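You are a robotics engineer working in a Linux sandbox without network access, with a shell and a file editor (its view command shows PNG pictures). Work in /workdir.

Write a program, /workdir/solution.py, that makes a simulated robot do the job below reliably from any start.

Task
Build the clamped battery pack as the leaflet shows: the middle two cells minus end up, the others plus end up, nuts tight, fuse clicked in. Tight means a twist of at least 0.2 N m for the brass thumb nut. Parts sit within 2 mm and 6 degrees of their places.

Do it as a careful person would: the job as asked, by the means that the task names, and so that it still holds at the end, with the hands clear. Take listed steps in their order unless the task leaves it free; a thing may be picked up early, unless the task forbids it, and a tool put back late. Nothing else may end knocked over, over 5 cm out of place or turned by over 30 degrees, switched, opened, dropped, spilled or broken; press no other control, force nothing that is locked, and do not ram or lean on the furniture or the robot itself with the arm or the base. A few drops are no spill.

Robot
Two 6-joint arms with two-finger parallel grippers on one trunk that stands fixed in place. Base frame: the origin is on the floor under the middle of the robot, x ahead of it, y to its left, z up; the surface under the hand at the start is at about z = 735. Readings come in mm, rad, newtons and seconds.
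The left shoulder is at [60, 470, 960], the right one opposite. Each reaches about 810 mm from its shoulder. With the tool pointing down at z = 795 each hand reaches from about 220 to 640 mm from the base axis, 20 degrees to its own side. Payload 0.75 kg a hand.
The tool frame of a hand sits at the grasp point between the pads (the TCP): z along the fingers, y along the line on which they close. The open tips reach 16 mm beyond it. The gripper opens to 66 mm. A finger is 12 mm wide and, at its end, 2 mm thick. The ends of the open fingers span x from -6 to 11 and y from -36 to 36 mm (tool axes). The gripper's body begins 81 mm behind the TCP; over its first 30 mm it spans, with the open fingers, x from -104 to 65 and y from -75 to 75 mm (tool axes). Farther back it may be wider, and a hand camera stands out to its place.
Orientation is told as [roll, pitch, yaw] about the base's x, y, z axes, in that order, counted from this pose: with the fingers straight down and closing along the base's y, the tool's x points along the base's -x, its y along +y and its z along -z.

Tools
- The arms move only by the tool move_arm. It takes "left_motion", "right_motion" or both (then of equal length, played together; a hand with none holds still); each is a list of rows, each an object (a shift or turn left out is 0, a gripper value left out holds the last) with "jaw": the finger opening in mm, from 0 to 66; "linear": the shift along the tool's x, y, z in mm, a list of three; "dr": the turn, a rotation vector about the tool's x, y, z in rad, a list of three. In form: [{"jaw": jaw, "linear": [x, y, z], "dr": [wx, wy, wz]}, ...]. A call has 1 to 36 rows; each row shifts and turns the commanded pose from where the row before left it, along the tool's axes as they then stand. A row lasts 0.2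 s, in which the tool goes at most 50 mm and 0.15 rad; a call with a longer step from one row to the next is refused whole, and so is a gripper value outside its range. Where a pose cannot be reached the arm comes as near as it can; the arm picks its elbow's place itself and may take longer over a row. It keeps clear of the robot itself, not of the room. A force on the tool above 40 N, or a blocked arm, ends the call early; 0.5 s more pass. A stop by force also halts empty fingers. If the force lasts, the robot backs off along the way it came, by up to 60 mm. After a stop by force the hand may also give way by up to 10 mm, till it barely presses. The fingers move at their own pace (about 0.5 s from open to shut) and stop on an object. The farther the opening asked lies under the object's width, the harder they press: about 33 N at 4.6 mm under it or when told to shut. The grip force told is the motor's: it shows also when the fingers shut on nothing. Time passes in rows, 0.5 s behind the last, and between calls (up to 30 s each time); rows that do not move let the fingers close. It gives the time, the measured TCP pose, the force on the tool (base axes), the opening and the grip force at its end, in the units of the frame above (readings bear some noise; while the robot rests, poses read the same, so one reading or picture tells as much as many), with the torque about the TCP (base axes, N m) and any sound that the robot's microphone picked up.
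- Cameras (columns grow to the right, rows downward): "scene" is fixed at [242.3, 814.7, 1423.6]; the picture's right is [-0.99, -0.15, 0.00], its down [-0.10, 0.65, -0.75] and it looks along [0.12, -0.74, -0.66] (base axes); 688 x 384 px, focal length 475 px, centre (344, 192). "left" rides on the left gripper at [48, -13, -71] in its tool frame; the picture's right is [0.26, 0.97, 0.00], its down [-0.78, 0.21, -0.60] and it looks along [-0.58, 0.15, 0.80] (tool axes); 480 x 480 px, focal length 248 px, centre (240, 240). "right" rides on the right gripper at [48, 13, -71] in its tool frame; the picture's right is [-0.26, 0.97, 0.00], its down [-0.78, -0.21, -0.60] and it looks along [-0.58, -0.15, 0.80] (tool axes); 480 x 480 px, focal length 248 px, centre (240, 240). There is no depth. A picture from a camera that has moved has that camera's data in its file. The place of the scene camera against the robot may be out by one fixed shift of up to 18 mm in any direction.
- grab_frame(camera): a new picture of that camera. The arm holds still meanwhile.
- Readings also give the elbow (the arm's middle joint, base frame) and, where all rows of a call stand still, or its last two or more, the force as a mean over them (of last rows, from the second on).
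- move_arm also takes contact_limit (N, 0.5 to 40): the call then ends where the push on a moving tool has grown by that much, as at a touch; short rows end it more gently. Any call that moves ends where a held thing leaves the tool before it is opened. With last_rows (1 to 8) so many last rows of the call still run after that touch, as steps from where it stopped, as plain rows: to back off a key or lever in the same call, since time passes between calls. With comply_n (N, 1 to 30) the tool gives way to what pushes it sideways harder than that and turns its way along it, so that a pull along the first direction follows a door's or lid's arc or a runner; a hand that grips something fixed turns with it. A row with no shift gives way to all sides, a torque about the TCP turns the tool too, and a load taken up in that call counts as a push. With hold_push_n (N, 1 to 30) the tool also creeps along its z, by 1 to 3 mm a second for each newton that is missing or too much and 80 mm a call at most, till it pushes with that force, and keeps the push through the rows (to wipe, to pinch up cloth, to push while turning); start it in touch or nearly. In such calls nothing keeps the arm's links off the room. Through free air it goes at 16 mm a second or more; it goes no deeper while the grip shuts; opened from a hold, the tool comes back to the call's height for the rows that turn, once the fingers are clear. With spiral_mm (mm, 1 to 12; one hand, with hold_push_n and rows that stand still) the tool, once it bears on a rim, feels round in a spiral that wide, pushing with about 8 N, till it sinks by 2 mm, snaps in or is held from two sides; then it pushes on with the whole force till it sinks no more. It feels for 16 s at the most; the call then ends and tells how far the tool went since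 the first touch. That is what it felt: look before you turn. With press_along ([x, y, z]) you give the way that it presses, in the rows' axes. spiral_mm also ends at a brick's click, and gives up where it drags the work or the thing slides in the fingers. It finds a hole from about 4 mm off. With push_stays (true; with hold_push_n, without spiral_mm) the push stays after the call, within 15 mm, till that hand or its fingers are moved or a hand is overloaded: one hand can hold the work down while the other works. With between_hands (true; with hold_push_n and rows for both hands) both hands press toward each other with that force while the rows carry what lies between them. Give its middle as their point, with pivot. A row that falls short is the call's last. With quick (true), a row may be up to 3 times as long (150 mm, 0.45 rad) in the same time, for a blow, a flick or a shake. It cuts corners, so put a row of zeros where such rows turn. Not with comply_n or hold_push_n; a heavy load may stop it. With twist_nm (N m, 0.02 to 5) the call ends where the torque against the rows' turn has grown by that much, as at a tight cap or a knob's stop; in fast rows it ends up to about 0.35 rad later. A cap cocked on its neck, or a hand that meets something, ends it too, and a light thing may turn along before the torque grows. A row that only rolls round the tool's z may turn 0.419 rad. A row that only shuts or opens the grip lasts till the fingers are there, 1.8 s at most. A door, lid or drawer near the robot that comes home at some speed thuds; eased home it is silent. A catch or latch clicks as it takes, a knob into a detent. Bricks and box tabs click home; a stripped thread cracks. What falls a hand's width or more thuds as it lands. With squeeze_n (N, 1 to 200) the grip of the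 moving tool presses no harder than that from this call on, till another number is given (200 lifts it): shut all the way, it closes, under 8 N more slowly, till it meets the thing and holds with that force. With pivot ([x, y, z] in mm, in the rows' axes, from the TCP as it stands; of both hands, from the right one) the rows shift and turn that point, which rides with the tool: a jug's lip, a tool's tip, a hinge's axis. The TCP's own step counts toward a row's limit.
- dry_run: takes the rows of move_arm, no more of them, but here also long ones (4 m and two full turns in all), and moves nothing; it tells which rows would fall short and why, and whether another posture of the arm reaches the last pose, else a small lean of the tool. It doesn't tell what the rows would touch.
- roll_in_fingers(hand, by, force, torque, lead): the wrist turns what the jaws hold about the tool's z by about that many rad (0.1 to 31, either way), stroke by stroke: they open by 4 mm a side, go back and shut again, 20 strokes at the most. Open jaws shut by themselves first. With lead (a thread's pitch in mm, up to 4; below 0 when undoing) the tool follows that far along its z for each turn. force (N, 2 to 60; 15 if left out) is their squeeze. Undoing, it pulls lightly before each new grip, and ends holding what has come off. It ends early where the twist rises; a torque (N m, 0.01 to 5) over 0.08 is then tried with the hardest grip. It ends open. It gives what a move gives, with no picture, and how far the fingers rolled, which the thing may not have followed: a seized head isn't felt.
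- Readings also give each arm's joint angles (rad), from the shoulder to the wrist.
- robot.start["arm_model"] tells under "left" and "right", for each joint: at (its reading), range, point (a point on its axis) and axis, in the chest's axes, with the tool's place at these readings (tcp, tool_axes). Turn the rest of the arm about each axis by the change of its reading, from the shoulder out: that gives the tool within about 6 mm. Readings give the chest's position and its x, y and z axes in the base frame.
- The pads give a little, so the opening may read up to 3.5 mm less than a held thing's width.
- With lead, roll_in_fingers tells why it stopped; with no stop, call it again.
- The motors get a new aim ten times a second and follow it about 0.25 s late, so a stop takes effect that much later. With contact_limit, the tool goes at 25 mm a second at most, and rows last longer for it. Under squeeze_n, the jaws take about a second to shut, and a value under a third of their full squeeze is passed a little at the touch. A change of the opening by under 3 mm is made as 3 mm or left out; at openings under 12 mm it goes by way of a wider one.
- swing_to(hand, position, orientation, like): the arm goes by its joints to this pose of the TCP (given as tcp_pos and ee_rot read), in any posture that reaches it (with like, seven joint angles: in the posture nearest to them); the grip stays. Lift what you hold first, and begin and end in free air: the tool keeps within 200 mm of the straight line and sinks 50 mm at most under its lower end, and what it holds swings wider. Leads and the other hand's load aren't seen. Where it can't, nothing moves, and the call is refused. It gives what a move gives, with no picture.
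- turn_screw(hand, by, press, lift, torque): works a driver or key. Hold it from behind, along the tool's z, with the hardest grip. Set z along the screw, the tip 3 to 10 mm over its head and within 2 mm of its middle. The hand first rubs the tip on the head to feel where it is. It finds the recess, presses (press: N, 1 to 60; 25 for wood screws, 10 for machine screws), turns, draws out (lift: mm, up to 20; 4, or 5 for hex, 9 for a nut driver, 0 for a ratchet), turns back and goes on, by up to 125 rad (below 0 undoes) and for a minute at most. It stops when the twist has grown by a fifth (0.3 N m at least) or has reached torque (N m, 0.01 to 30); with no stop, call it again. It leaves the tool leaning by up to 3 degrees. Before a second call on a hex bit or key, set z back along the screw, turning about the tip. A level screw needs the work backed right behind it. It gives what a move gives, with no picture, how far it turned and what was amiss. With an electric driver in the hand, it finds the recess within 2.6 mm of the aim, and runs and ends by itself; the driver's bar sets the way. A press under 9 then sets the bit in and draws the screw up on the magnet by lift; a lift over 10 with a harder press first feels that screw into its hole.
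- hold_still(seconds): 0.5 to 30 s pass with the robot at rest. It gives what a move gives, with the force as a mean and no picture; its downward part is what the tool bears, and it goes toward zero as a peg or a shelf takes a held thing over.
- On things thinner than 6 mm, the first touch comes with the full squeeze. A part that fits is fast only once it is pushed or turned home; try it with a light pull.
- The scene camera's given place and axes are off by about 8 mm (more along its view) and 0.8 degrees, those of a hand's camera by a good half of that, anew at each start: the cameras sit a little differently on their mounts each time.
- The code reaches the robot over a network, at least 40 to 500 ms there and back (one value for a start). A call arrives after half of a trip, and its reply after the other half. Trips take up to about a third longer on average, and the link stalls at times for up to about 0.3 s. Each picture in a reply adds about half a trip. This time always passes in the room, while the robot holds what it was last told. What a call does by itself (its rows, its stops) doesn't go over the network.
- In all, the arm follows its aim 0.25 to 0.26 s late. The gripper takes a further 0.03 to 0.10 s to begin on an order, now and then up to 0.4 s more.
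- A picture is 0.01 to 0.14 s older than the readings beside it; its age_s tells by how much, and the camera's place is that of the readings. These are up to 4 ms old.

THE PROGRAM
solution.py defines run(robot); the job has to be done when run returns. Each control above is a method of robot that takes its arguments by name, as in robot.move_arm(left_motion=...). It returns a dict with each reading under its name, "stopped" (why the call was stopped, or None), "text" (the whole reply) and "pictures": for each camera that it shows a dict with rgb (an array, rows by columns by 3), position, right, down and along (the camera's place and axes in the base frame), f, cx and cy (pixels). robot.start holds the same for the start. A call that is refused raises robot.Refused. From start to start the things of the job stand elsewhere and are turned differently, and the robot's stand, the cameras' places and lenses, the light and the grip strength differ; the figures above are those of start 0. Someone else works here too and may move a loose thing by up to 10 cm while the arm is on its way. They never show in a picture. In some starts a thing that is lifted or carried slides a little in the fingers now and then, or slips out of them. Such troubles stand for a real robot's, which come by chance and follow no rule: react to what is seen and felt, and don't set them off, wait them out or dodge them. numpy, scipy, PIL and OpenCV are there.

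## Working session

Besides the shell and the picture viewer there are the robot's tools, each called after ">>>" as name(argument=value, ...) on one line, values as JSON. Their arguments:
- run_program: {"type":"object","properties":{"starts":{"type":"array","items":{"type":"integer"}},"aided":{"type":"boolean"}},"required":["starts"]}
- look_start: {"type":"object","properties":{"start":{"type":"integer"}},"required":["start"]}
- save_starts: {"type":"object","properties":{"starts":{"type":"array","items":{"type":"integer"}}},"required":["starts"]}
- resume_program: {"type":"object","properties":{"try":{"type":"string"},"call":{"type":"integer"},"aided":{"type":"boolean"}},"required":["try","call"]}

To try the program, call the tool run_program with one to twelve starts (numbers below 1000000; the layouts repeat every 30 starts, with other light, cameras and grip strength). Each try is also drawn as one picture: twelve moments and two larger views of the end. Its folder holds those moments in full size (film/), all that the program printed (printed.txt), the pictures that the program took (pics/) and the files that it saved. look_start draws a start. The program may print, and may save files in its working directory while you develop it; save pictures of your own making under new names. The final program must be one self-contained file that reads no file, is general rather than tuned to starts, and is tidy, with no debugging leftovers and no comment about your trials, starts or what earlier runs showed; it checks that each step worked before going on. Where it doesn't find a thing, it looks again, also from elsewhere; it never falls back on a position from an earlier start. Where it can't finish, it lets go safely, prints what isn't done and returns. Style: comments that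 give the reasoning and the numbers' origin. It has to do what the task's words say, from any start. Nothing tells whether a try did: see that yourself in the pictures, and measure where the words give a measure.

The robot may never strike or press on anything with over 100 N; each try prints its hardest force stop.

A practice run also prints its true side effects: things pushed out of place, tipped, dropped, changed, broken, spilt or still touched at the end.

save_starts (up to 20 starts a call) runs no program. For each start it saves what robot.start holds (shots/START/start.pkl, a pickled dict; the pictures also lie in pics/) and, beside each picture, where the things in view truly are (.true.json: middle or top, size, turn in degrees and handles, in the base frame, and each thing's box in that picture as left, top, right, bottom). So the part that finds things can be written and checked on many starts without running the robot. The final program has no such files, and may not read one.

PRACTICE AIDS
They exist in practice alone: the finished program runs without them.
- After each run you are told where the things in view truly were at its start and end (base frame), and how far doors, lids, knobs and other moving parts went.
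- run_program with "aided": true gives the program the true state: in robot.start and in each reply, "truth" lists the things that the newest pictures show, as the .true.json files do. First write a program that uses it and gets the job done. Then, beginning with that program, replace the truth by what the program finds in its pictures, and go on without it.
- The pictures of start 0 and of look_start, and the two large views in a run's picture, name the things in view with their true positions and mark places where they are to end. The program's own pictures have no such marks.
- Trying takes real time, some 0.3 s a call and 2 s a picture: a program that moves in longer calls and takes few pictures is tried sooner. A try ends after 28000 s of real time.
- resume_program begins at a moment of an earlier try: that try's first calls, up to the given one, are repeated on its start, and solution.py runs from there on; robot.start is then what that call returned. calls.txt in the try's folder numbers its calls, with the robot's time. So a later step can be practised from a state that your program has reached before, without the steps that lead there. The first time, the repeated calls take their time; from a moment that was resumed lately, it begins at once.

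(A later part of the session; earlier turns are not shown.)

>>> run_program(starts=[96,97,107,86,109,89,90,103,62,63,55,54], aided=true)

```text
start 96: the program ran to its end; ended at 2036 s after 1095 calls; force stops 0; side effects: none; picture: runs/039_start96/film.png
truly, at the start (base frame, mm): pack base middle [332.0, 85.0, 786.0], turned 20.0 degrees; narrow copper plate middle [336.0, 442.0, 749.0], turned -99.0 degrees; wide copper plate middle [329.0, 392.0, 749.0], turned -99.0 degrees; wide copper plate middle [318.0, 325.0, 749.0], turned -99.0 degrees; narrow copper plate middle [310.0, 272.0, 749.0], turned -99.0 degrees; lower cell frame middle [501.0, 167.0, 741.0], turned 90.0 degrees; pack cell middle [328.0, -15.0, 771.0], turned -95.0 degrees; pack cell middle [366.0, -61.0, 771.0], turned -95.0 degrees; pack cell middle [320.0, -99.0, 771.0], turned -95.0 degrees; pack cell middle [370.0, -19.0, 771.0], turned -95.0 degrees; pack cell middle [324.0, -57.0, 771.0], turned -95.0 degrees; pack cell middle [362.0, -103.0, 771.0], turned -95.0 degrees; spacer sleeve middle [450.0, 275.0, 758.0], turned 145.0 degrees; spacer sleeve middle [619.0, 297.0, 758.0], turned -125.0 degrees; upper cell frame middle [419.0, 374.0, 740.0], turned -89.0 degrees; terminal plate middle [574.0, 195.0, 744.0], turned -91.0 degrees
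truly, at the end (base frame, mm): pack base middle [286.0, 92.0, 786.0], turned 89.0 degrees; lower cell frame middle [286.0, 92.0, 755.0], turned 89.0 degrees; pack cell middle [274.0, 92.0, 781.0], turned -32.0 degrees; pack cell middle [274.0, 68.0, 781.0], turned -108.0 degrees; pack cell middle [275.0, 116.0, 781.0], turned 14.0 degrees; spacer sleeve middle [286.0, 42.0, 784.0], turned 76.0 degrees; upper cell frame middle [286.0, 92.0, 811.0], turned 89.0 degrees; terminal plate middle [285.0, 92.0, 827.0], turned 89.0 degrees; brass thumb nut middle [287.0, 142.0, 832.0], turned -119.0 degrees; brass thumb nut middle [285.0, 42.0, 833.0], turned 119.0 degrees; yellow fuse middle [285.0, 92.0, 843.0], turned -91.0 degrees; swab tube middle [365.0, 525.0, 773.0], turned -90.0 degrees; blue shipping box inner wall middle [301.0, -455.0, 736.0], turned to -0.0 degrees (shut 90.0, open 0.0); blue shipping box wall top middle [328.0, -455.0, 736.0], turned to -0.0 degrees (shut 90.0, open 0.0); lens spray middle [365.0, 590.0, 779.0], turned -90.0 degrees; blue shipping box front wall middle [356.0, -455.0, 736.0], turned to -0.0 degrees (shut 90.0, open 0.0)
truly, parts that move: blue shipping box inner wall turns from 90 (shut) to 0 (open) degrees: -0 at the start, -0 to -0 on the way, -0 at the end; blue shipping box wall top turns from 90 (shut) to 0 (open) degrees: -0 at the start, -0 to -0 on the way, -0 at the end; blue shipping box front wall turns from 90 (shut) to 0 (open) degrees: -0 at the start, -0 to -0 on the way, -0 at the end
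491  NOT SEATED narrow plate into the upper frame
523  NOT SEATED narrow plate into the upper frame
554  NOT SEATED narrow plate into the upper frame
630  NOT SEATED wide plate into the upper frame
630  NOT SEATED narrow plate into the upper frame
643  NOT SEATED wide plate into the upper frame
1038  RECOVER the fuse sits askew in the fingers
Trouble: the fuse sits askew in the fingers.
1054  SEARCH fuse
wall 2780 calls 1095 cpu 157 282

start 97: the program ran to its end; ended at 1550 s after 846 calls; force stops 0; side effects: none; picture: runs/039_start97/film.png
truly, at the start (base frame, mm): pack base middle [331.0, 158.0, 786.0], turned -177.0 degrees; narrow copper plate middle [315.0, 514.0, 749.0], turned -102.0 degrees; wide copper plate middle [305.0, 465.0, 749.0], turned -102.0 degrees; wide copper plate middle [291.0, 399.0, 749.0], turned -102.0 degrees; narrow copper plate middle [280.0, 346.0, 749.0], turned -102.0 degrees; lower cell frame middle [409.0, 381.0, 741.0], turned 106.0 degrees; pack cell middle [294.0, 41.0, 771.0], turned -62.0 degrees; pack cell middle [351.0, 24.0, 771.0], turned -62.0 degrees; pack cell middle [333.0, -33.0, 771.0], turned -62.0 degrees; pack cell middle [331.0, 61.0, 771.0], turned -62.0 degrees; pack cell middle [314.0, 4.0, 771.0], turned -62.0 degrees; pack cell middle [370.0, -13.0, 771.0], turned -62.0 degrees; spacer sleeve middle [429.0, 247.0, 758.0], turned 100.0 degrees; spacer sleeve middle [527.0, 139.0, 758.0], turned 87.0 degrees; upper cell frame middle [520.0, 412.0, 740.0], turned -68.0 degrees; terminal plate middle [519.0, 236.0, 744.0], turned -141.0 degrees
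truly, at the end (base frame, mm): pack base middle [426.0, 106.0, 786.0], turned 90.0 degrees; lower cell frame middle [426.0, 106.0, 755.0], turned -90.0 degrees; pack cell middle [414.0, 81.0, 781.0], turned 133.0 degrees; pack cell middle [414.0, 130.0, 781.0], turned -136.0 degrees; pack cell middle [414.0, 105.0, 781.0], turned -129.0 degrees; spacer sleeve middle [426.0, 56.0, 784.0], turned 54.0 degrees; upper cell frame middle [426.0, 105.0, 811.0], turned 90.0 degrees; terminal plate middle [426.0, 106.0, 827.0], turned 90.0 degrees; brass thumb nut middle [426.0, 56.0, 833.0], turned 70.0 degrees; brass thumb nut middle [426.0, 156.0, 833.0], turned 175.0 degrees; yellow fuse middle [426.0, 106.0, 843.0], turned -90.0 degrees; swab tube middle [365.0, 575.0, 773.0], turned -90.0 degrees; plate rest middle [297.0, 426.0, 741.0], turned -12.0 degrees; blue shipping box right front ear middle [354.0, -521.0, 736.0], turned to -0.0 degrees (shut 90.0, open 0.0); blue shipping box wall top middle [328.0, -405.0, 736.0], turned to -0.0 degrees (shut 90.0, open 0.0); blue shipping box inner wall middle [301.0, -405.0, 736.0], turned to -0.0 degrees (shut 90.0, open 0.0)
truly, parts that move: blue shipping box right front ear turns from 90 (shut) to 0 (open) degrees: -0 at the start, -0 to -0 on the way, -0 at the end; blue shipping box wall top turns from 90 (shut) to 0 (open) degrees: -0 at the start, -0 to -0 on the way, -0 at the end; blue shipping box inner wall turns from 90 (shut) to 0 (open) degrees: -0 at the start, -0 to -0 on the way, -0 at the end
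114  NOT SEATED narrow plate into the base
wall 2190 calls 846 cpu 110 283

start 107: the program ran to its end; ended at 1548 s after 861 calls; force stops 0; side effects: none; picture: runs/039_start107/film.png
truly, at the start (base frame, mm): pack base middle [445.0, 100.0, 786.0], turned -90.0 degrees; narrow copper plate middle [302.0, 332.0, 749.0], turned -94.0 degrees; wide copper plate middle [299.0, 282.0, 749.0], turned -94.0 degrees; wide copper plate middle [293.0, 214.0, 749.0], turned -94.0 degrees; narrow copper plate middle [289.0, 160.0, 749.0], turned -94.0 degrees; lower cell frame middle [412.0, 343.0, 741.0], turned -98.0 degrees; pack cell middle [327.0, 30.0, 771.0], turned -101.0 degrees; pack cell middle [360.0, -19.0, 771.0], turned -101.0 degrees; pack cell middle [311.0, -53.0, 771.0], turned -101.0 degrees; pack cell middle [368.0, 22.0, 771.0], turned -101.0 degrees; pack cell middle [319.0, -12.0, 771.0], turned -101.0 degrees; pack cell middle [352.0, -61.0, 771.0], turned -101.0 degrees; spacer sleeve middle [314.0, 105.0, 758.0], turned -3.0 degrees; spacer sleeve middle [368.0, 180.0, 758.0], turned 156.0 degrees; upper cell frame middle [536.0, 290.0, 740.0], turned -64.0 degrees; terminal plate middle [554.0, 136.0, 744.0], turned 100.0 degrees
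truly, at the end (base frame, mm): pack base middle [444.0, 69.0, 786.0], turned -90.0 degrees; lower cell frame middle [444.0, 70.0, 755.0], turned 90.0 degrees; pack cell middle [432.0, 94.0, 781.0], turned 62.0 degrees; pack cell middle [432.0, 47.0, 781.0], turned 13.0 degrees; pack cell middle [432.0, 70.0, 781.0], turned 33.0 degrees; spacer sleeve middle [443.0, 19.0, 784.0], turned -68.0 degrees; upper cell frame middle [444.0, 70.0, 811.0], turned -90.0 degrees; terminal plate middle [444.0, 69.0, 827.0], turned -90.0 degrees; brass thumb nut middle [444.0, 19.0, 832.0], turned 85.0 degrees; brass thumb nut middle [444.0, 119.0, 833.0], turned 89.0 degrees; yellow fuse middle [444.0, 68.0, 842.0], turned 89.0 degrees; swab tube middle [365.0, 475.0, 773.0], turned -90.0 degrees; lens spray middle [365.0, 540.0, 779.0], turned -90.0 degrees; colour filter middle [297.0, 510.0, 751.0], turned -90.0 degrees; blue shipping box wall top middle [328.0, -505.0, 736.0], turned to -0.0 degrees (shut 90.0, open 0.0); blue shipping box inner wall middle [301.0, -505.0, 736.0], turned to -0.0 degrees (shut 90.0, open 0.0)
truly, parts that move: blue shipping box wall top turns from 90 (shut) to 0 (open) degrees: -0 at the start, -0 to -0 on the way, -0 at the end; blue shipping box inner wall turns from 90 (shut) to 0 (open) degrees: -0 at the start, -0 to -0 on the way, -0 at the end
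715  RECOVER the right hand cannot get to the pack
Trouble: the right hand cannot get to the pack.
wall 2366 calls 861 cpu 129 284

start 86: the program ran to its end; ended at 1438 s after 818 calls; force stops 0; side effects: none; picture: runs/039_start86/film.png
truly, at the start (base frame, mm): pack base middle [372.0, 0.0, 786.0], turned 142.0 degrees; narrow copper plate middle [372.0, 300.0, 749.0], turned -98.0 degrees; wide copper plate middle [365.0, 251.0, 749.0], turned -98.0 degrees; wide copper plate middle [355.0, 184.0, 749.0], turned -98.0 degrees; narrow copper plate middle [347.0, 130.0, 749.0], turned -98.0 degrees; lower cell frame middle [615.0, 175.0, 741.0], turned -72.0 degrees; pack cell middle [322.0, -100.0, 771.0], turned -91.0 degrees; pack cell middle [363.0, -143.0, 771.0], turned -91.0 degrees; pack cell middle [321.0, -184.0, 771.0], turned -91.0 degrees; pack cell middle [364.0, -101.0, 771.0], turned -91.0 degrees; pack cell middle [321.0, -142.0, 771.0], turned -91.0 degrees; pack cell middle [363.0, -185.0, 771.0], turned -91.0 degrees; spacer sleeve middle [599.0, -97.0, 758.0], turned -2.0 degrees; spacer sleeve middle [263.0, -22.0, 758.0], turned 170.0 degrees; upper cell frame middle [516.0, 193.0, 740.0], turned -80.0 degrees; terminal plate middle [587.0, 21.0, 744.0], turned -85.0 degrees
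truly, at the end (base frame, mm): pack base middle [324.0, 2.0, 786.0], turned -90.0 degrees; lower cell frame middle [325.0, 2.0, 755.0], turned -90.0 degrees; spacer sleeve middle [325.0, 52.0, 784.0], turned -110.0 degrees; terminal plate middle [325.0, 1.0, 827.0], turned -90.0 degrees; brass thumb nut middle [324.0, -48.0, 832.0], turned 29.0 degrees; brass thumb nut middle [325.0, 52.0, 833.0], turned 116.0 degrees; lens spray middle [365.0, 440.0, 779.0], turned -90.0 degrees; dust blower middle [365.0, 510.0, 779.0], turned -90.0 degrees; grease pot middle [297.0, 480.0, 753.0], turned -90.0 degrees; swab tube middle [365.0, 375.0, 773.0], turned -90.0 degrees; colour filter middle [297.0, 410.0, 751.0], turned -90.0 degrees; dusting brush middle [365.0, 580.0, 771.0], turned -90.0 degrees; colour filter middle [297.0, 550.0, 751.0], turned -90.0 degrees; blue shipping box left front ear middle [354.0, -489.0, 736.0], turned to -0.0 degrees (shut 90.0, open 0.0); blue shipping box left side middle [441.0, -489.0, 736.0], turned to 0.0 degrees (shut 90.0, open 0.0); blue shipping box wall top middle [328.0, -605.0, 736.0], turned to -0.0 degrees (shut 90.0, open 0.0)
truly, parts that move: blue shipping box left front ear turns from 90 (shut) to 0 (open) degrees: -0 at the start, -0 to -0 on the way, -0 at the end; blue shipping box left side turns from 90 (shut) to 0 (open) degrees: 0 at the start, 0 to 0 on the way, 0 at the end; blue shipping box wall top turns from 90 (shut) to 0 (open) degrees: -0 at the start, -0 to -0 on the way, -0 at the end
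wall 2259 calls 818 cpu 134 288

start 109: the program ran to its end; ended at 1581 s after 899 calls; force stops 0; side effects: none; picture: runs/039_start109/film.png
truly, at the start (base frame, mm): pack base middle [481.0, -109.0, 786.0], turned 86.0 degrees; narrow copper plate middle [331.0, 284.0, 749.0], turned -87.0 degrees; wide copper plate middle [333.0, 234.0, 749.0], turned -87.0 degrees; wide copper plate middle [336.0, 166.0, 749.0], turned -87.0 degrees; narrow copper plate middle [338.0, 112.0, 749.0], turned -87.0 degrees; lower cell frame middle [356.0, -8.0, 741.0], turned 49.0 degrees; pack cell middle [326.0, -162.0, 771.0], turned -97.0 degrees; pack cell middle [363.0, -209.0, 771.0], turned -97.0 degrees; pack cell middle [316.0, -246.0, 771.0], turned -97.0 degrees; pack cell middle [368.0, -167.0, 771.0], turned -97.0 degrees; pack cell middle [321.0, -204.0, 771.0], turned -97.0 degrees; pack cell middle [358.0, -251.0, 771.0], turned -97.0 degrees; spacer sleeve middle [551.0, 186.0, 758.0], turned -53.0 degrees; spacer sleeve middle [420.0, -100.0, 758.0], turned 21.0 degrees; upper cell frame middle [449.0, 255.0, 740.0], turned -126.0 degrees; terminal plate middle [599.0, 52.0, 744.0], turned -3.0 degrees
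truly, at the end (base frame, mm): pack base middle [330.0, -7.0, 786.0], turned -116.0 degrees; lower cell frame middle [331.0, -6.0, 755.0], turned 64.0 degrees; spacer sleeve middle [309.0, -52.0, 784.0], turned 42.0 degrees; upper cell frame middle [331.0, -7.0, 811.0], turned -116.0 degrees; terminal plate middle [330.0, -7.0, 827.0], turned -116.0 degrees; brass thumb nut middle [352.0, 38.0, 833.0], turned 161.0 degrees; brass thumb nut middle [308.0, -52.0, 833.0], turned -38.0 degrees; yellow fuse middle [331.0, -6.0, 843.0], turned 64.0 degrees; lens spray middle [365.0, 440.0, 779.0], turned -90.0 degrees; dust blower middle [365.0, 510.0, 779.0], turned -90.0 degrees; grease pot middle [297.0, 480.0, 753.0], turned -90.0 degrees; swab tube middle [365.0, 375.0, 773.0], turned -90.0 degrees; colour filter middle [297.0, 410.0, 751.0], turned -90.0 degrees; dusting brush middle [365.0, 580.0, 771.0], turned -90.0 degrees; colour filter middle [297.0, 550.0, 751.0], turned -90.0 degrees; blue shipping box left front ear middle [354.0, -489.0, 736.0], turned to -0.0 degrees (shut 90.0, open 0.0)
truly, parts that move: blue shipping box left front ear turns from 90 (shut) to 0 (open) degrees: -0 at the start, -0 to -0 on the way, -0 at the end
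447  NOT SEATED wide plate into the upper frame
wall 2296 calls 899 cpu 152 284

start 89: the program ran to its end; ended at 1995 s after 927 calls; force stops 0; side effects: none; picture: runs/039_start89/film.png
truly, at the start (base frame, mm): pack base middle [380.0, 91.0, 786.0], turned -180.0 degrees; narrow copper plate middle [316.0, 353.0, 749.0], turned -96.0 degrees; wide copper plate middle [310.0, 303.0, 749.0], turned -96.0 degrees; wide copper plate middle [303.0, 235.0, 749.0], turned -96.0 degrees; narrow copper plate middle [297.0, 182.0, 749.0], turned -96.0 degrees; lower cell frame middle [412.0, 290.0, 741.0], turned 62.0 degrees; pack cell middle [319.0, -85.0, 771.0], turned -78.0 degrees; pack cell middle [369.0, -117.0, 771.0], turned -78.0 degrees; pack cell middle [337.0, -167.0, 771.0], turned -78.0 degrees; pack cell middle [360.0, -76.0, 771.0], turned -78.0 degrees; pack cell middle [328.0, -126.0, 771.0], turned -78.0 degrees; pack cell middle [378.0, -158.0, 771.0], turned -78.0 degrees; spacer sleeve middle [492.0, 79.0, 758.0], turned -1.0 degrees; spacer sleeve middle [477.0, 17.0, 758.0], turned 69.0 degrees; upper cell frame middle [580.0, 194.0, 740.0], turned -69.0 degrees; terminal plate middle [587.0, 48.0, 744.0], turned -31.0 degrees
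truly, at the end (base frame, mm): pack base middle [314.0, 31.0, 786.0], turned 66.0 degrees; lower cell frame middle [314.0, 30.0, 755.0], turned 66.0 degrees; upper cell frame middle [314.0, 30.0, 811.0], turned 67.0 degrees; terminal plate middle [313.0, 30.0, 827.0], turned 66.0 degrees; brass thumb nut middle [293.0, -15.0, 833.0], turned 158.0 degrees; brass thumb nut middle [334.0, 76.0, 833.0], turned 25.0 degrees; yellow fuse middle [313.0, 30.0, 843.0], turned 67.0 degrees; lens spray middle [365.0, 490.0, 779.0], turned -90.0 degrees; swab tube middle [365.0, 425.0, 773.0], turned -90.0 degrees; colour filter middle [297.0, 460.0, 751.0], turned -90.0 degrees; dust blower middle [365.0, 560.0, 779.0], turned -90.0 degrees; grease pot middle [297.0, 530.0, 753.0], turned -90.0 degrees; blue shipping box left front ear middle [354.0, -439.0, 736.0], turned to -0.0 degrees (shut 90.0, open 0.0); blue shipping box inner wall middle [301.0, -555.0, 736.0], turned to -0.0 degrees (shut 90.0, open 0.0); blue shipping box wall top middle [328.0, -555.0, 736.0], turned to -0.0 degrees (shut 90.0, open 0.0); colour filter middle [297.0, 600.0, 751.0], turned -90.0 degrees
truly, parts that move: blue shipping box left front ear turns from 90 (shut) to 0 (open) degrees: -0 at the start, -0 to -0 on the way, -0 at the end; blue shipping box inner wall turns from 90 (shut) to 0 (open) degrees: -0 at the start, -0 to -0 on the way, -0 at the end; blue shipping box wall top turns from 90 (shut) to 0 (open) degrees: -0 at the start, -0 to -0 on the way, -0 at the end
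400  RECOVER the left arm stopped in row 6 (left hand): the held thing left the tool; the commanded pos
Trouble: the left arm stopped in row 6 (left hand): the held thing left the tool; the commanded pose is now the measured one.
406  SEARCH upper frame
423  RECOVER the left arm stopped in row 26 (left hand): the held thing left the tool; the commanded po
Trouble: the left arm stopped in row 26 (left hand): the held thing left the tool; the commanded pose is now the measured one.
429  SEARCH upper frame
wall 2687 calls 927 cpu 149 284

start 90: the program ran to its end; ended at 1710 s after 931 calls; force stops 0; side effects: none; picture: runs/039_start90/film.png
truly, at the start (base frame, mm): pack base middle [447.0, 146.0, 786.0], turned -80.0 degrees; narrow copper plate middle [309.0, 413.0, 749.0], turned -99.0 degrees; wide copper plate middle [301.0, 363.0, 749.0], turned -99.0 degrees; wide copper plate middle [291.0, 296.0, 749.0], turned -99.0 degrees; narrow copper plate middle [283.0, 243.0, 749.0], turned -99.0 degrees; lower cell frame middle [411.0, 349.0, 741.0], turned -101.0 degrees; pack cell middle [296.0, -1.0, 767.0], turned -105.0 degrees; pack cell middle [362.0, -98.0, 771.0], turned -83.0 degrees; pack cell middle [325.0, -144.0, 771.0], turned -83.0 degrees; pack cell middle [357.0, -56.0, 771.0], turned -83.0 degrees; pack cell middle [320.0, -103.0, 771.0], turned -83.0 degrees; pack cell middle [367.0, -139.0, 771.0], turned -83.0 degrees; spacer sleeve middle [464.0, -44.0, 758.0], turned 15.0 degrees; upper cell frame middle [534.0, 332.0, 740.0], turned -77.0 degrees; terminal plate middle [567.0, 121.0, 744.0], turned 172.0 degrees; brass thumb nut middle [575.0, -43.0, 742.0], turned 138.0 degrees
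truly, at the end (base frame, mm): pack base middle [301.0, 84.0, 786.0], turned 89.0 degrees; lower cell frame middle [301.0, 84.0, 755.0], turned -90.0 degrees; pack cell middle [289.0, 108.0, 781.0], turned -77.0 degrees; pack cell middle [289.0, 85.0, 781.0], turned -79.0 degrees; pack cell middle [289.0, 61.0, 781.0], turned -15.0 degrees; spacer sleeve middle [300.0, 34.0, 784.0], turned 64.0 degrees; upper cell frame middle [301.0, 84.0, 811.0], turned 90.0 degrees; terminal plate middle [300.0, 85.0, 827.0], turned 89.0 degrees; brass thumb nut middle [302.0, 134.0, 832.0], turned 102.0 degrees; brass thumb nut middle [300.0, 34.0, 833.0], turned -137.0 degrees; yellow fuse middle [300.0, 85.0, 843.0], turned -91.0 degrees; swab tube middle [365.0, 475.0, 773.0], turned -90.0 degrees; lens spray middle [365.0, 540.0, 779.0], turned -90.0 degrees; colour filter middle [297.0, 510.0, 751.0], turned -90.0 degrees; blue shipping box wall top middle [328.0, -505.0, 736.0], turned to -0.0 degrees (shut 90.0, open 0.0); blue shipping box inner wall middle [301.0, -505.0, 736.0], turned to -0.0 degrees (shut 90.0, open 0.0)
truly, parts that move: blue shipping box wall top turns from 90 (shut) to 0 (open) degrees: -0 at the start, -0 to -0 on the way, -0 at the end; blue shipping box inner wall turns from 90 (shut) to 0 (open) degrees: -0 at the start, -0 to -0 on the way, -0 at the end
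443  RECOVER the left arm stopped in row 9 (left hand): the held thing left the tool; the commanded pos
Trouble: the left arm stopped in row 9 (left hand): the held thing left the tool; the commanded pose is now the measured one.
449  SEARCH wide plate
544  NOT SEATED narrow plate into the upper frame
555  RECOVER the narrow plate sits askew in the fingers
Trouble: the narrow plate sits askew in the fingers.
wall 2367 calls 931 cpu 150 284

start 103: the program ran to its end; ended at 1699 s after 938 calls; force stops 0; side effects: none; picture: runs/039_start103/film.png
truly, at the start (base frame, mm): pack base middle [278.0, -37.0, 786.0], turned 96.0 degrees; narrow copper plate middle [347.0, 436.0, 749.0], turned -102.0 degrees; wide copper plate middle [337.0, 387.0, 749.0], turned -102.0 degrees; wide copper plate middle [323.0, 320.0, 749.0], turned -102.0 degrees; narrow copper plate middle [312.0, 267.0, 749.0], turned -102.0 degrees; lower cell frame middle [323.0, 134.0, 741.0], turned 161.0 degrees; pack cell middle [365.0, -10.0, 771.0], turned -80.0 degrees; pack cell middle [414.0, -43.0, 771.0], turned -80.0 degrees; pack cell middle [380.0, -92.0, 771.0], turned -80.0 degrees; pack cell middle [407.0, -2.0, 771.0], turned -80.0 degrees; pack cell middle [373.0, -51.0, 771.0], turned -80.0 degrees; pack cell middle [422.0, -85.0, 771.0], turned -80.0 degrees; spacer sleeve middle [610.0, 367.0, 758.0], turned 153.0 degrees; spacer sleeve middle [430.0, 125.0, 758.0], turned 33.0 degrees; upper cell frame middle [466.0, 408.0, 740.0], turned -94.0 degrees; terminal plate middle [524.0, 184.0, 744.0], turned 51.0 degrees
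truly, at the end (base frame, mm): pack base middle [294.0, -24.0, 786.0], turned 114.0 degrees; lower cell frame middle [295.0, -24.0, 755.0], turned 114.0 degrees; pack cell middle [296.0, 2.0, 781.0], turned -35.0 degrees; spacer sleeve middle [274.0, 21.0, 784.0], turned 64.0 degrees; upper cell frame middle [295.0, -24.0, 811.0], turned 114.0 degrees; terminal plate middle [294.0, -25.0, 827.0], turned 114.0 degrees; brass thumb nut middle [274.0, 21.0, 833.0], turned -23.0 degrees; brass thumb nut middle [315.0, -70.0, 833.0], turned -138.0 degrees; yellow fuse middle [294.0, -25.0, 843.0], turned -66.0 degrees; swab tube middle [365.0, 525.0, 773.0], turned -90.0 degrees; lens spray middle [365.0, 590.0, 779.0], turned -90.0 degrees; blue shipping box inner wall middle [301.0, -455.0, 736.0], turned to -0.0 degrees (shut 90.0, open 0.0); colour filter middle [297.0, 560.0, 751.0], turned -90.0 degrees; blue shipping box wall top middle [328.0, -455.0, 736.0], turned to -0.0 degrees (shut 90.0, open 0.0); blue shipping box front wall middle [356.0, -455.0, 736.0], turned to -0.0 degrees (shut 90.0, open 0.0); blue shipping box right front ear middle [354.0, -570.0, 736.0], turned to -0.0 degrees (shut 90.0, open 0.0)
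truly, parts that move: blue shipping box inner wall turns from 90 (shut) to 0 (open) degrees: -0 at the start, -0 to -0 on the way, -0 at the end; blue shipping box wall top turns from 90 (shut) to 0 (open) degrees: -0 at the start, -0 to -0 on the way, -0 at the end; blue shipping box front wall turns from 90 (shut) to 0 (open) degrees: -0 at the start, -0 to -0 on the way, -0 at the end; blue shipping box right front ear turns from 90 (shut) to 0 (open) degrees: -0 at the start, -0 to -0 on the way, -0 at the end
798  RECOVER the fingers have missed the nut
Trouble: the fingers have missed the nut.
wall 2445 calls 938 cpu 142 286

start 62: the program ran to its end; ended at 1811 s after 1076 calls; force stops 1, the hardest at 40 N; side effects: none; picture: runs/039_start62/film.png
truly, at the start (base frame, mm): pack base middle [535.0, -12.0, 786.0], turned -122.0 degrees; narrow copper plate middle [468.0, 331.0, 749.0], turned -94.0 degrees; wide copper plate middle [464.0, 281.0, 749.0], turned -94.0 degrees; wide copper plate middle [459.0, 213.0, 749.0], turned -94.0 degrees; narrow copper plate middle [455.0, 160.0, 749.0], turned -94.0 degrees; lower cell frame middle [379.0, 53.0, 741.0], turned -6.0 degrees; pack cell middle [356.0, -67.0, 771.0], turned -101.0 degrees; pack cell middle [390.0, -116.0, 771.0], turned -101.0 degrees; pack cell middle [341.0, -150.0, 771.0], turned -101.0 degrees; pack cell middle [397.0, -75.0, 771.0], turned -101.0 degrees; pack cell middle [348.0, -109.0, 771.0], turned -101.0 degrees; pack cell middle [382.0, -158.0, 771.0], turned -101.0 degrees; spacer sleeve middle [552.0, 133.0, 758.0], turned 100.0 degrees; spacer sleeve middle [632.0, 104.0, 758.0], turned 102.0 degrees; upper cell frame middle [538.0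, 301.0, 740.0], turned -91.0 degrees; terminal plate middle [661.0, 226.0, 744.0], turned 93.0 degrees
truly, at the end (base frame, mm): pack base middle [334.0, 58.0, 786.0], turned 109.0 degrees; lower cell frame middle [334.0, 58.0, 755.0], turned -71.0 degrees; pack cell middle [315.0, 77.0, 781.0], turned -80.0 degrees; pack cell middle [338.0, 85.0, 781.0], turned -104.0 degrees; spacer sleeve middle [317.0, 105.0, 784.0], turned 54.0 degrees; upper cell frame middle [334.0, 57.0, 811.0], turned 109.0 degrees; terminal plate middle [333.0, 58.0, 827.0], turned 109.0 degrees; brass thumb nut middle [350.0, 11.0, 833.0], turned 145.0 degrees; brass thumb nut middle [317.0, 106.0, 832.0], turned -20.0 degrees; yellow fuse middle [458.0, -177.0, 742.0], turned -178.0 degrees; cell block middle [369.0, -112.0, 746.0], turned -101.0 degrees; blue shipping box inner wall middle [351.0, -555.0, 736.0], turned to -0.0 degrees (shut 90.0, open 0.0); blue shipping box left front ear middle [404.0, -439.0, 736.0], turned to -0.0 degrees (shut 90.0, open 0.0); blue shipping box wall top middle [378.0, -555.0, 736.0], turned to -0.0 degrees (shut 90.0, open 0.0); blue shipping box front wall middle [406.0, -555.0, 736.0], turned to -0.0 degrees (shut 90.0, open 0.0); plate rest middle [461.0, 241.0, 741.0], turned -4.0 degrees
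truly, parts that move: blue shipping box inner wall turns from 90 (shut) to 0 (open) degrees: -0 at the start, -0 to -0 on the way, -0 at the end; blue shipping box left front ear turns from 90 (shut) to 0 (open) degrees: -0 at the start, -0 to -0 on the way, -0 at the end; blue shipping box wall top turns from 90 (shut) to 0 (open) degrees: -0 at the start, -0 to -0 on the way, -0 at the end; blue shipping box front wall turns from 90 (shut) to 0 (open) degrees: -0 at the start, -0 to -0 on the way, -0 at the end
62  SEARCH cell
101  SEARCH base
904  RECOVER the left arm stopped in row 3 (left hand): the held thing left the tool; the commanded pos
Trouble: the left arm stopped in row 3 (left hand): the held thing left the tool; the commanded pose is now the measured one.
986  RECOVER the left arm stopped in row 3 (left hand): the held thing left the tool; the commanded pos
Trouble: the left arm stopped in row 3 (left hand): the held thing left the tool; the commanded pose is now the measured one.
1070  RECOVER a nut does not get tight
Trouble: a nut does not get tight.
1076 FAIL 17 Trouble('a nut does not get tight')
wall 3293 calls 1076 cpu 159 301

start 63: the program ran to its end; ended at 1849 s after 853 calls; force stops 0; side effects: none; picture: runs/039_start63/film.png
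truly, at the start (base frame, mm): pack base middle [420.0, 165.0, 786.0], turned 103.0 degrees; narrow copper plate middle [320.0, 312.0, 749.0], turned -89.0 degrees; wide copper plate middle [320.0, 262.0, 749.0], turned -89.0 degrees; wide copper plate middle [321.0, 194.0, 749.0], turned -89.0 degrees; narrow copper plate middle [322.0, 140.0, 749.0], turned -89.0 degrees; lower cell frame middle [424.0, -1.0, 741.0], turned -157.0 degrees; pack cell middle [358.0, -170.0, 771.0], turned -71.0 degrees; pack cell middle [412.0, -196.0, 771.0], turned -71.0 degrees; pack cell middle [385.0, -250.0, 771.0], turned -71.0 degrees; pack cell middle [398.0, -157.0, 771.0], turned -71.0 degrees; pack cell middle [372.0, -210.0, 771.0], turned -71.0 degrees; pack cell middle [425.0, -236.0, 771.0], turned -71.0 degrees; spacer sleeve middle [556.0, -228.0, 758.0], turned -34.0 degrees; spacer sleeve middle [398.0, -102.0, 758.0], turned -152.0 degrees; upper cell frame middle [554.0, 204.0, 740.0], turned -108.0 degrees; terminal plate middle [582.0, -4.0, 744.0], turned -48.0 degrees
truly, at the end (base frame, mm): pack base middle [301.0, -25.0, 786.0], turned 75.0 degrees; lower cell frame middle [301.0, -24.0, 755.0], turned 75.0 degrees; spacer sleeve middle [288.0, -72.0, 784.0], turned -100.0 degrees; upper cell frame middle [301.0, -24.0, 811.0], turned 75.0 degrees; terminal plate middle [301.0, -24.0, 827.0], turned 75.0 degrees; brass thumb nut middle [288.0, -73.0, 833.0], turned -174.0 degrees; brass thumb nut middle [314.0, 24.0, 833.0], turned -112.0 degrees; yellow fuse middle [300.0, -25.0, 843.0], turned 75.0 degrees; lens spray middle [365.0, 440.0, 779.0], turned -90.0 degrees; dust blower middle [365.0, 510.0, 779.0], turned -90.0 degrees; swab tube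 middle [365.0, 375.0, 773.0], turned -90.0 degrees; grease pot middle [297.0, 480.0, 753.0], turned -90.0 degrees; colour filter middle [297.0, 410.0, 751.0], turned -90.0 degrees; dusting brush middle [365.0, 580.0, 771.0], turned -90.0 degrees; colour filter middle [297.0, 550.0, 751.0], turned -90.0 degrees; blue shipping box left front ear middle [354.0, -489.0, 736.0], turned to -0.0 degrees (shut 90.0, open 0.0)
truly, parts that move: blue shipping box left front ear turns from 90 (shut) to 0 (open) degrees: -0 at the start, -0 to -0 on the way, -0 at the end
445  NOT SEATED upper frame
751  RECOVER the fingers have missed the nut
Trouble: the fingers have missed the nut.
wall 2646 calls 853 cpu 108 285

start 55: the program ran to its end; ended at 1747 s after 923 calls; force stops 0; side effects: none; picture: runs/039_start55/film.png
truly, at the start (base frame, mm): pack base middle [396.0, 45.0, 786.0], turned 179.0 degrees; narrow copper plate middle [325.0, 327.0, 749.0], turned -100.0 degrees; wide copper plate middle [316.0, 277.0, 749.0], turned -100.0 degrees; wide copper plate middle [304.0, 210.0, 749.0], turned -100.0 degrees; narrow copper plate middle [294.0, 157.0, 749.0], turned -100.0 degrees; lower cell frame middle [411.0, 322.0, 741.0], turned -98.0 degrees; pack cell middle [377.0, -53.0, 771.0], turned -99.0 degrees; pack cell middle [411.0, -101.0, 771.0], turned -99.0 degrees; pack cell middle [363.0, -136.0, 771.0], turned -99.0 degrees; pack cell middle [418.0, -60.0, 771.0], turned -99.0 degrees; pack cell middle [370.0, -94.0, 771.0], turned -99.0 degrees; pack cell middle [405.0, -143.0, 771.0], turned -99.0 degrees; spacer sleeve middle [498.0, -165.0, 758.0], turned 145.0 degrees; spacer sleeve middle [309.0, -53.0, 758.0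], turned 128.0 degrees; upper cell frame middle [604.0, 235.0, 740.0], turned -91.0 degrees; terminal plate middle [515.0, 127.0, 744.0], turned 89.0 degrees
truly, at the end (base frame, mm): pack base middle [308.0, 49.0, 786.0], turned 91.0 degrees; terminal plate middle [307.0, 50.0, 827.0], turned 91.0 degrees; brass thumb nut middle [307.0, 99.0, 832.0], turned -133.0 degrees; swab tube middle [365.0, 475.0, 773.0], turned -90.0 degrees; colour filter middle [297.0, 510.0, 751.0], turned -90.0 degrees; blue shipping box wall top middle [328.0, -505.0, 736.0], turned to -0.0 degrees (shut 90.0, open 0.0); blue shipping box inner wall middle [301.0, -505.0, 736.0], turned to -0.0 degrees (shut 90.0, open 0.0); blue shipping box front wall middle [356.0, -505.0, 736.0], turned to -0.0 degrees (shut 90.0, open 0.0); grease pot middle [297.0, 580.0, 753.0], turned -90.0 degrees; dust blower middle [365.0, 610.0, 779.0], turned -90.0 degrees; blue shipping box left front ear middle [354.0, -389.0, 736.0], turned to -0.0 degrees (shut 90.0, open 0.0); blue shipping box middle [441.0, -505.0, 736.0], turned -90.0 degrees; blue shipping box left side middle [441.0, -389.0, 736.0], turned to 0.0 degrees (shut 90.0, open 0.0); blue shipping box right front ear middle [354.0, -621.0, 736.0], turned to -0.0 degrees (shut 90.0, open 0.0); colour filter middle [297.0, 650.0, 751.0], turned -90.0 degrees; dusting brush middle [365.0, 680.0, 771.0], turned -90.0 degrees
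truly, parts that move: blue shipping box wall top turns from 90 (shut) to 0 (open) degrees: -0 at the start, -0 to -0 on the way, -0 at the end; blue shipping box inner wall turns from 90 (shut) to 0 (open) degrees: -0 at the start, -0 to -0 on the way, -0 at the end; blue shipping box front wall turns from 90 (shut) to 0 (open) degrees: -0 at the start, -0 to -0 on the way, -0 at the end; blue shipping box left front ear turns from 90 (shut) to 0 (open) degrees: -0 at the start, -0 to -0 on the way, -0 at the end; blue shipping box left side turns from 90 (shut) to 0 (open) degrees: 0 at the start, 0 to 0 on the way, 0 at the end; blue shipping box right front ear turns from 90 (shut) to 0 (open) degrees: -0 at the start, -0 to -0 on the way, -0 at the end
539  NOT SEATED narrow plate into the upper frame
wall 2473 calls 923 cpu 128 286

start 54: the program ran to its end; ended at 1840 s after 911 calls; force stops 0; side effects: none; picture: runs/039_start54/film.png
truly, at the start (base frame, mm): pack base middle [459.0, 80.0, 786.0], turned -79.0 degrees; narrow copper plate middle [313.0, 296.0, 749.0], turned -78.0 degrees; wide copper plate middle [324.0, 247.0, 749.0], turned -78.0 degrees; wide copper plate middle [338.0, 180.0, 749.0], turned -78.0 degrees; narrow copper plate middle [349.0, 127.0, 749.0], turned -78.0 degrees; lower cell frame middle [430.0, 327.0, 741.0], turned -86.0 degrees; pack cell middle [349.0, -61.0, 771.0], turned -98.0 degrees; pack cell middle [385.0, -108.0, 771.0], turned -98.0 degrees; pack cell middle [337.0, -144.0, 771.0], turned -98.0 degrees; pack cell middle [391.0, -67.0, 771.0], turned -98.0 degrees; pack cell middle [343.0, -102.0, 771.0], turned -98.0 degrees; pack cell middle [379.0, -150.0, 771.0], turned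 -98.0 degrees; spacer sleeve middle [279.0, -21.0, 758.0], turned -69.0 degrees; spacer sleeve middle [371.0, 7.0, 758.0], turned -68.0 degrees; upper cell frame middle [642.0, 225.0, 740.0], turned -111.0 degrees; terminal plate middle [630.0, 83.0, 744.0], turned -145.0 degrees
truly, at the end (base frame, mm): pack base middle [292.0, 31.0, 786.0], turned -92.0 degrees; lower cell frame middle [292.0, 31.0, 755.0], turned -92.0 degrees; pack cell middle [282.0, 56.0, 781.0], turned -68.0 degrees; pack cell middle [305.0, 55.0, 781.0], turned 16.0 degrees; spacer sleeve middle [294.0, 81.0, 784.0], turned -114.0 degrees; upper cell frame middle [293.0, 31.0, 811.0], turned -92.0 degrees; terminal plate middle [293.0, 31.0, 827.0], turned -92.0 degrees; brass thumb nut middle [294.0, 81.0, 833.0], turned -161.0 degrees; swab tube middle [365.0, 475.0, 773.0], turned -90.0 degrees; lens spray middle [365.0, 540.0, 779.0], turned -90.0 degrees; colour filter middle [297.0, 510.0, 751.0], turned -90.0 degrees; blue shipping box wall top middle [328.0, -505.0, 736.0], turned to -0.0 degrees (shut 90.0, open 0.0); blue shipping box inner wall middle [301.0, -505.0, 736.0], turned to -0.0 degrees (shut 90.0, open 0.0); blue shipping box front wall middle [356.0, -505.0, 736.0], turned to -0.0 degrees (shut 90.0, open 0.0); grease pot middle [297.0, 580.0, 753.0], turned -90.0 degrees; dust blower middle [365.0, 610.0, 779.0], turned -90.0 degrees
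truly, parts that move: blue shipping box wall top turns from 90 (shut) to 0 (open) degrees: -0 at the start, -0 to -0 on the way, -0 at the end; blue shipping box inner wall turns from 90 (shut) to 0 (open) degrees: -0 at the start, -0 to -0 on the way, -0 at the end; blue shipping box front wall turns from 90 (shut) to 0 (open) degrees: -0 at the start, -0 to -0 on the way, -0 at the end
573  RECOVER the left arm stopped in row 5 (left hand): the held thing left the tool; the commanded pos
Trouble: the left arm stopped in row 5 (left hand): the held thing left the tool; the commanded pose is now the measured one.
581  SEARCH terminal plate
wall 2524 calls 911 cpu 170 287
```

```bash
cd /workdir && export OMP_NUM_THREADS=1 OPENBLAS_NUM_THREADS=1; ls runs/039_start86/film; grep -n "STEP 17" -A400 runs/039_start62/log.txt | grep -vE "  land|  pack True|  grip" | cut -c1-170 | head -120
```

```text
00_0s.png
01_42s.png
02_85s.png
03_157s.png
04_224s.png
05_325s.png
06_509s.png
07_703s.png
08_914s.png
09_1067s.png
10_1253s.png
11_1438s.png
474: 677   1187 STEP 17  wall 1590 cpu 150
478- 685   1205   twist 5.14 2 F [-2.,2.,11.] [2.1,2.2,-1.8]
480- 686   1206  turn [50.,0.,96.2] [339.9,44.9] 89
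484- 693   1218   twist 5.15 5 F [-0.,0.,12.] [2.3,1.9,-1.7]
486- 694   1219  turn [50.,0.,95.4] [340.4,45.8] 90
490- 703   1233   twist 5.14 1 F [-1.,0.,12.] [2.,2.1,-2.]
492- 704   1234  turn [50.,0.,94.5] [340.1,45.9] 90
496- 713   1249   twist 5.15 2 F [0.,-2.,12.] [1.1,1.4,-2.]
498- 714   1250  turn [50.,0.,93.7] [341.4,46.9] 92
502- 724   1266   twist 5.14 2 F [0.,-1.,12.] [3.7,2.4,-1.7]
504- 725   1267  turn [50.,0.,92.9] [341.1,46.8] 91
508- 733   1280   twist 5.15 5 F [2.,-3.,12.] [2.6,2.,-1.6]
510- 734   1281  turn [50.,0.,92.1] [341.6,47.1] 93
513- 740   1291   twist 4.94 0 F [1.,-2.,13.] [3.6,3.8,-1.9]
515- 741   1292  turn [50.,0.,91.3] [341.4,47.2] 93
519- 753   1325   twist 5.14 1 F [-5.,-8.,10.] [-4.7,2.5,-3.]
521- 754   1326  turn [-50.,-0.,96.2] [342.4,48.1] 94
525- 761   1338   twist 5.14 8 F [0.,0.,13.] [-3.5,2.3,-2.3]
527- 762   1339  turn [-50.,-0.,95.4] [342.6,46.5] 94
531- 771   1354   twist 5.14 2 F [6.,10.,15.] [-4.,2.9,-2.6]
533- 772   1354  turn [-50.,-0.,94.5] [342.6,45.1] 94
537- 780   1368   twist 5.14 5 F [3.,6.,13.] [-2.8,1.8,-3.5]
539- 781   1369  turn [-50.,-0.,93.7] [342.3,45.] 94
543- 791   1385   twist 5.14 5 F [0.,-2.,14.] [-1.6,-0.8,-3.1]
545- 792   1386  turn [-50.,-0.,92.9] [342.5,43.6] 93
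549- 800   1399   twist 5.14 8 F [-0.,0.,10.] [-3.7,2.,-4.4]
551- 801   1400  turn [-50.,-0.,92.1] [346.5,41.9] 88
555- 809   1414   twist 4.96 3 F [2.,3.,12.] [-3.8,2.1,-2.5]
557- 810   1414  turn [-50.,-0.,91.3] [346.5,40.6] 88
560- 817   1433   line z109.3 [1.9,2.7,2.2] F [-4.2,-4.4,6.6]
561- 819   1436  hold right [2.8,3.6,-0.4] F [0.7,0.4,18.5] q [8.7,5.4,20.3,-7.3,-7.,3.7]
565- 843   1470   twist 4.35 3 2 4 1 10 8 10 18 19 9 20 21 28 0 9 28 30 F [5.,-1.,2.] [9.,7.8,-2.1]
567- 844   1471  turn [50.,0.,91.] [346.7,41.] 87
571- 860   1491   twist 2.55 -1 22 1 20 3 16 13 13 13 27 F [-4.,7.,6.] [-2.4,11.8,-3.7]
573- 861   1492  turn [50.,0.,91.] [348.,41.3] 85
577- 880   1514   twist 3.08 14 -2 16 4 12 0 18 -4 15 5 28 9 F [-0.,4.,0.] [1.7,13.3,-4.1]
579- 881   1516  turn [50.,0.,91.] [348.8,44.1] 85
583- 897   1536 !! move_arm stopped in row 3 (left hand): the held thing left the tool; the commanded pose is now the measured one 
585- 900   1540  letup [348.7,-4.7,845.9] F [0.7,0.4,18.5]
588- 904   1547  RECOVER the left arm stopped in row 3 (left hand): the held thing left the tool; the commanded pos
589- 910   1560  FINDPACK [2.5,16.7,-0.,0.5,-0.5,16.3]
592- 918   1581   line z108.9 [1.9,1.3,2.8] F [-4.2,-4.8,5.4]
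593- 920   1584  hold right [4.7,1.,0.3] F [0.2,-1.7,17.5] q [8.1,5.8,19.4,-10.5,-7.6,5.4]
597- 939   1613   twist 2.82 2 18 -1 21 0 20 2 16 21 17 14 F [0.,4.,1.] [0.6,12.9,-4.6]
599- 940   1614  turn [50.,0.,91.] [333.,49.2] 101
603- 949   1624   twist 0.77 21 11 7 F [-2.,-3.,15.] [-6.9,-4.7,-1.6]
605- 950   1625  turn [50.,0.,91.] [334.9,49.8] 99
609- 962   1639   twist 1.01 25 3 4 28 F [-2.,-4.,4.] [-9.5,-2.4,-1.9]
611- 963   1640  turn [50.,0.,91.] [334.6,49.8] 99
615- 979   1659 !! move_arm stopped in row 3 (left hand): the held thing left the tool; the commanded pose is now the measured one 
617- 982   1663  letup [347.6,2.5,846.2] F [0.2,-1.7,17.5]
620- 986   1671  RECOVER the left arm stopped in row 3 (left hand): the held thing left the tool; the commanded pos
621- 992   1684  FINDPACK [11.4,11.,0.,-0.7,-0.5,12.8]
624-1000   1704   line z108.4 [1.3,1.9,1.5] F [-5.,-5.6,5.1]
625-1002   1708  hold right [0.8,2.2,-0.8] F [-0.3,0.9,17.] q [7.8,6.4,18.1,-13.4,-8.5,7.]
629-1017   1732   twist 1.26 -2 20 9 18 32 F [-7.,3.,14.] [-9.8,1.4,-2.5]
631-1018   1733  turn [50.,0.,91.] [321.8,59.2] 112
635-1029   1745   twist 1.28 1 17 9 16 13 F [-7.,4.,2.] [-9.8,0.9,-2.3]
637-1030   1746  turn [50.,0.,91.] [322.3,59.7] 111
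641-1040   1758   twist 0.76 7 8 13 F [-4.,-4.,12.] [-7.8,-4.8,-0.9]
643-1041   1758  turn [50.,0.,91.] [322.7,60.1] 110
647-1053   1772   twist 0.76 9 15 5 F [-2.,-5.,10.] [-7.6,-3.6,-1.6]
649-1054   1773  turn [50.,0.,91.] [323.3,60.5] 110
653-1063   1783   twist 0.76 24 21 6 F [-3.,-4.,0.] [-7.5,-4.1,-1.3]
655-1064   1784  turn [50.,0.,91.] [323.5,60.5] 110
657-1066   1786  letup [340.8,16.,844.6] F [-0.3,0.9,17.]
660-1070   1796  RECOVER a nut does not get tight
661-1076   1811  FINDPACK [0.8,1.,-0.3,0.2,-0.1,0.1]
662-1076   1811 FAIL 17 Trouble('a nut does not get tight')
663-Traceback (most recent call last):
664-  File "solution.py", line 2429, in run
665-    dostep(job,k)
666-    ~~~~~~^^^^^^^
667-  File "solution.py", line 2413, in dostep
668-    if k==17: job.clamp(); LOG('TIGHT',job.tight,loud=not job.tight)
669-              ~~~~~~~~~^^
670-  File "solution.py", line 2281, in clamp
671-    action(*arguments)
672-    ~~~~~~^^^^^^^^^^^^
673-  File "solution.py", line 2268, in tighten
674-    raise Trouble('a nut does not get tight')
675-<run_path>.Trouble: a nut does not get tight
```

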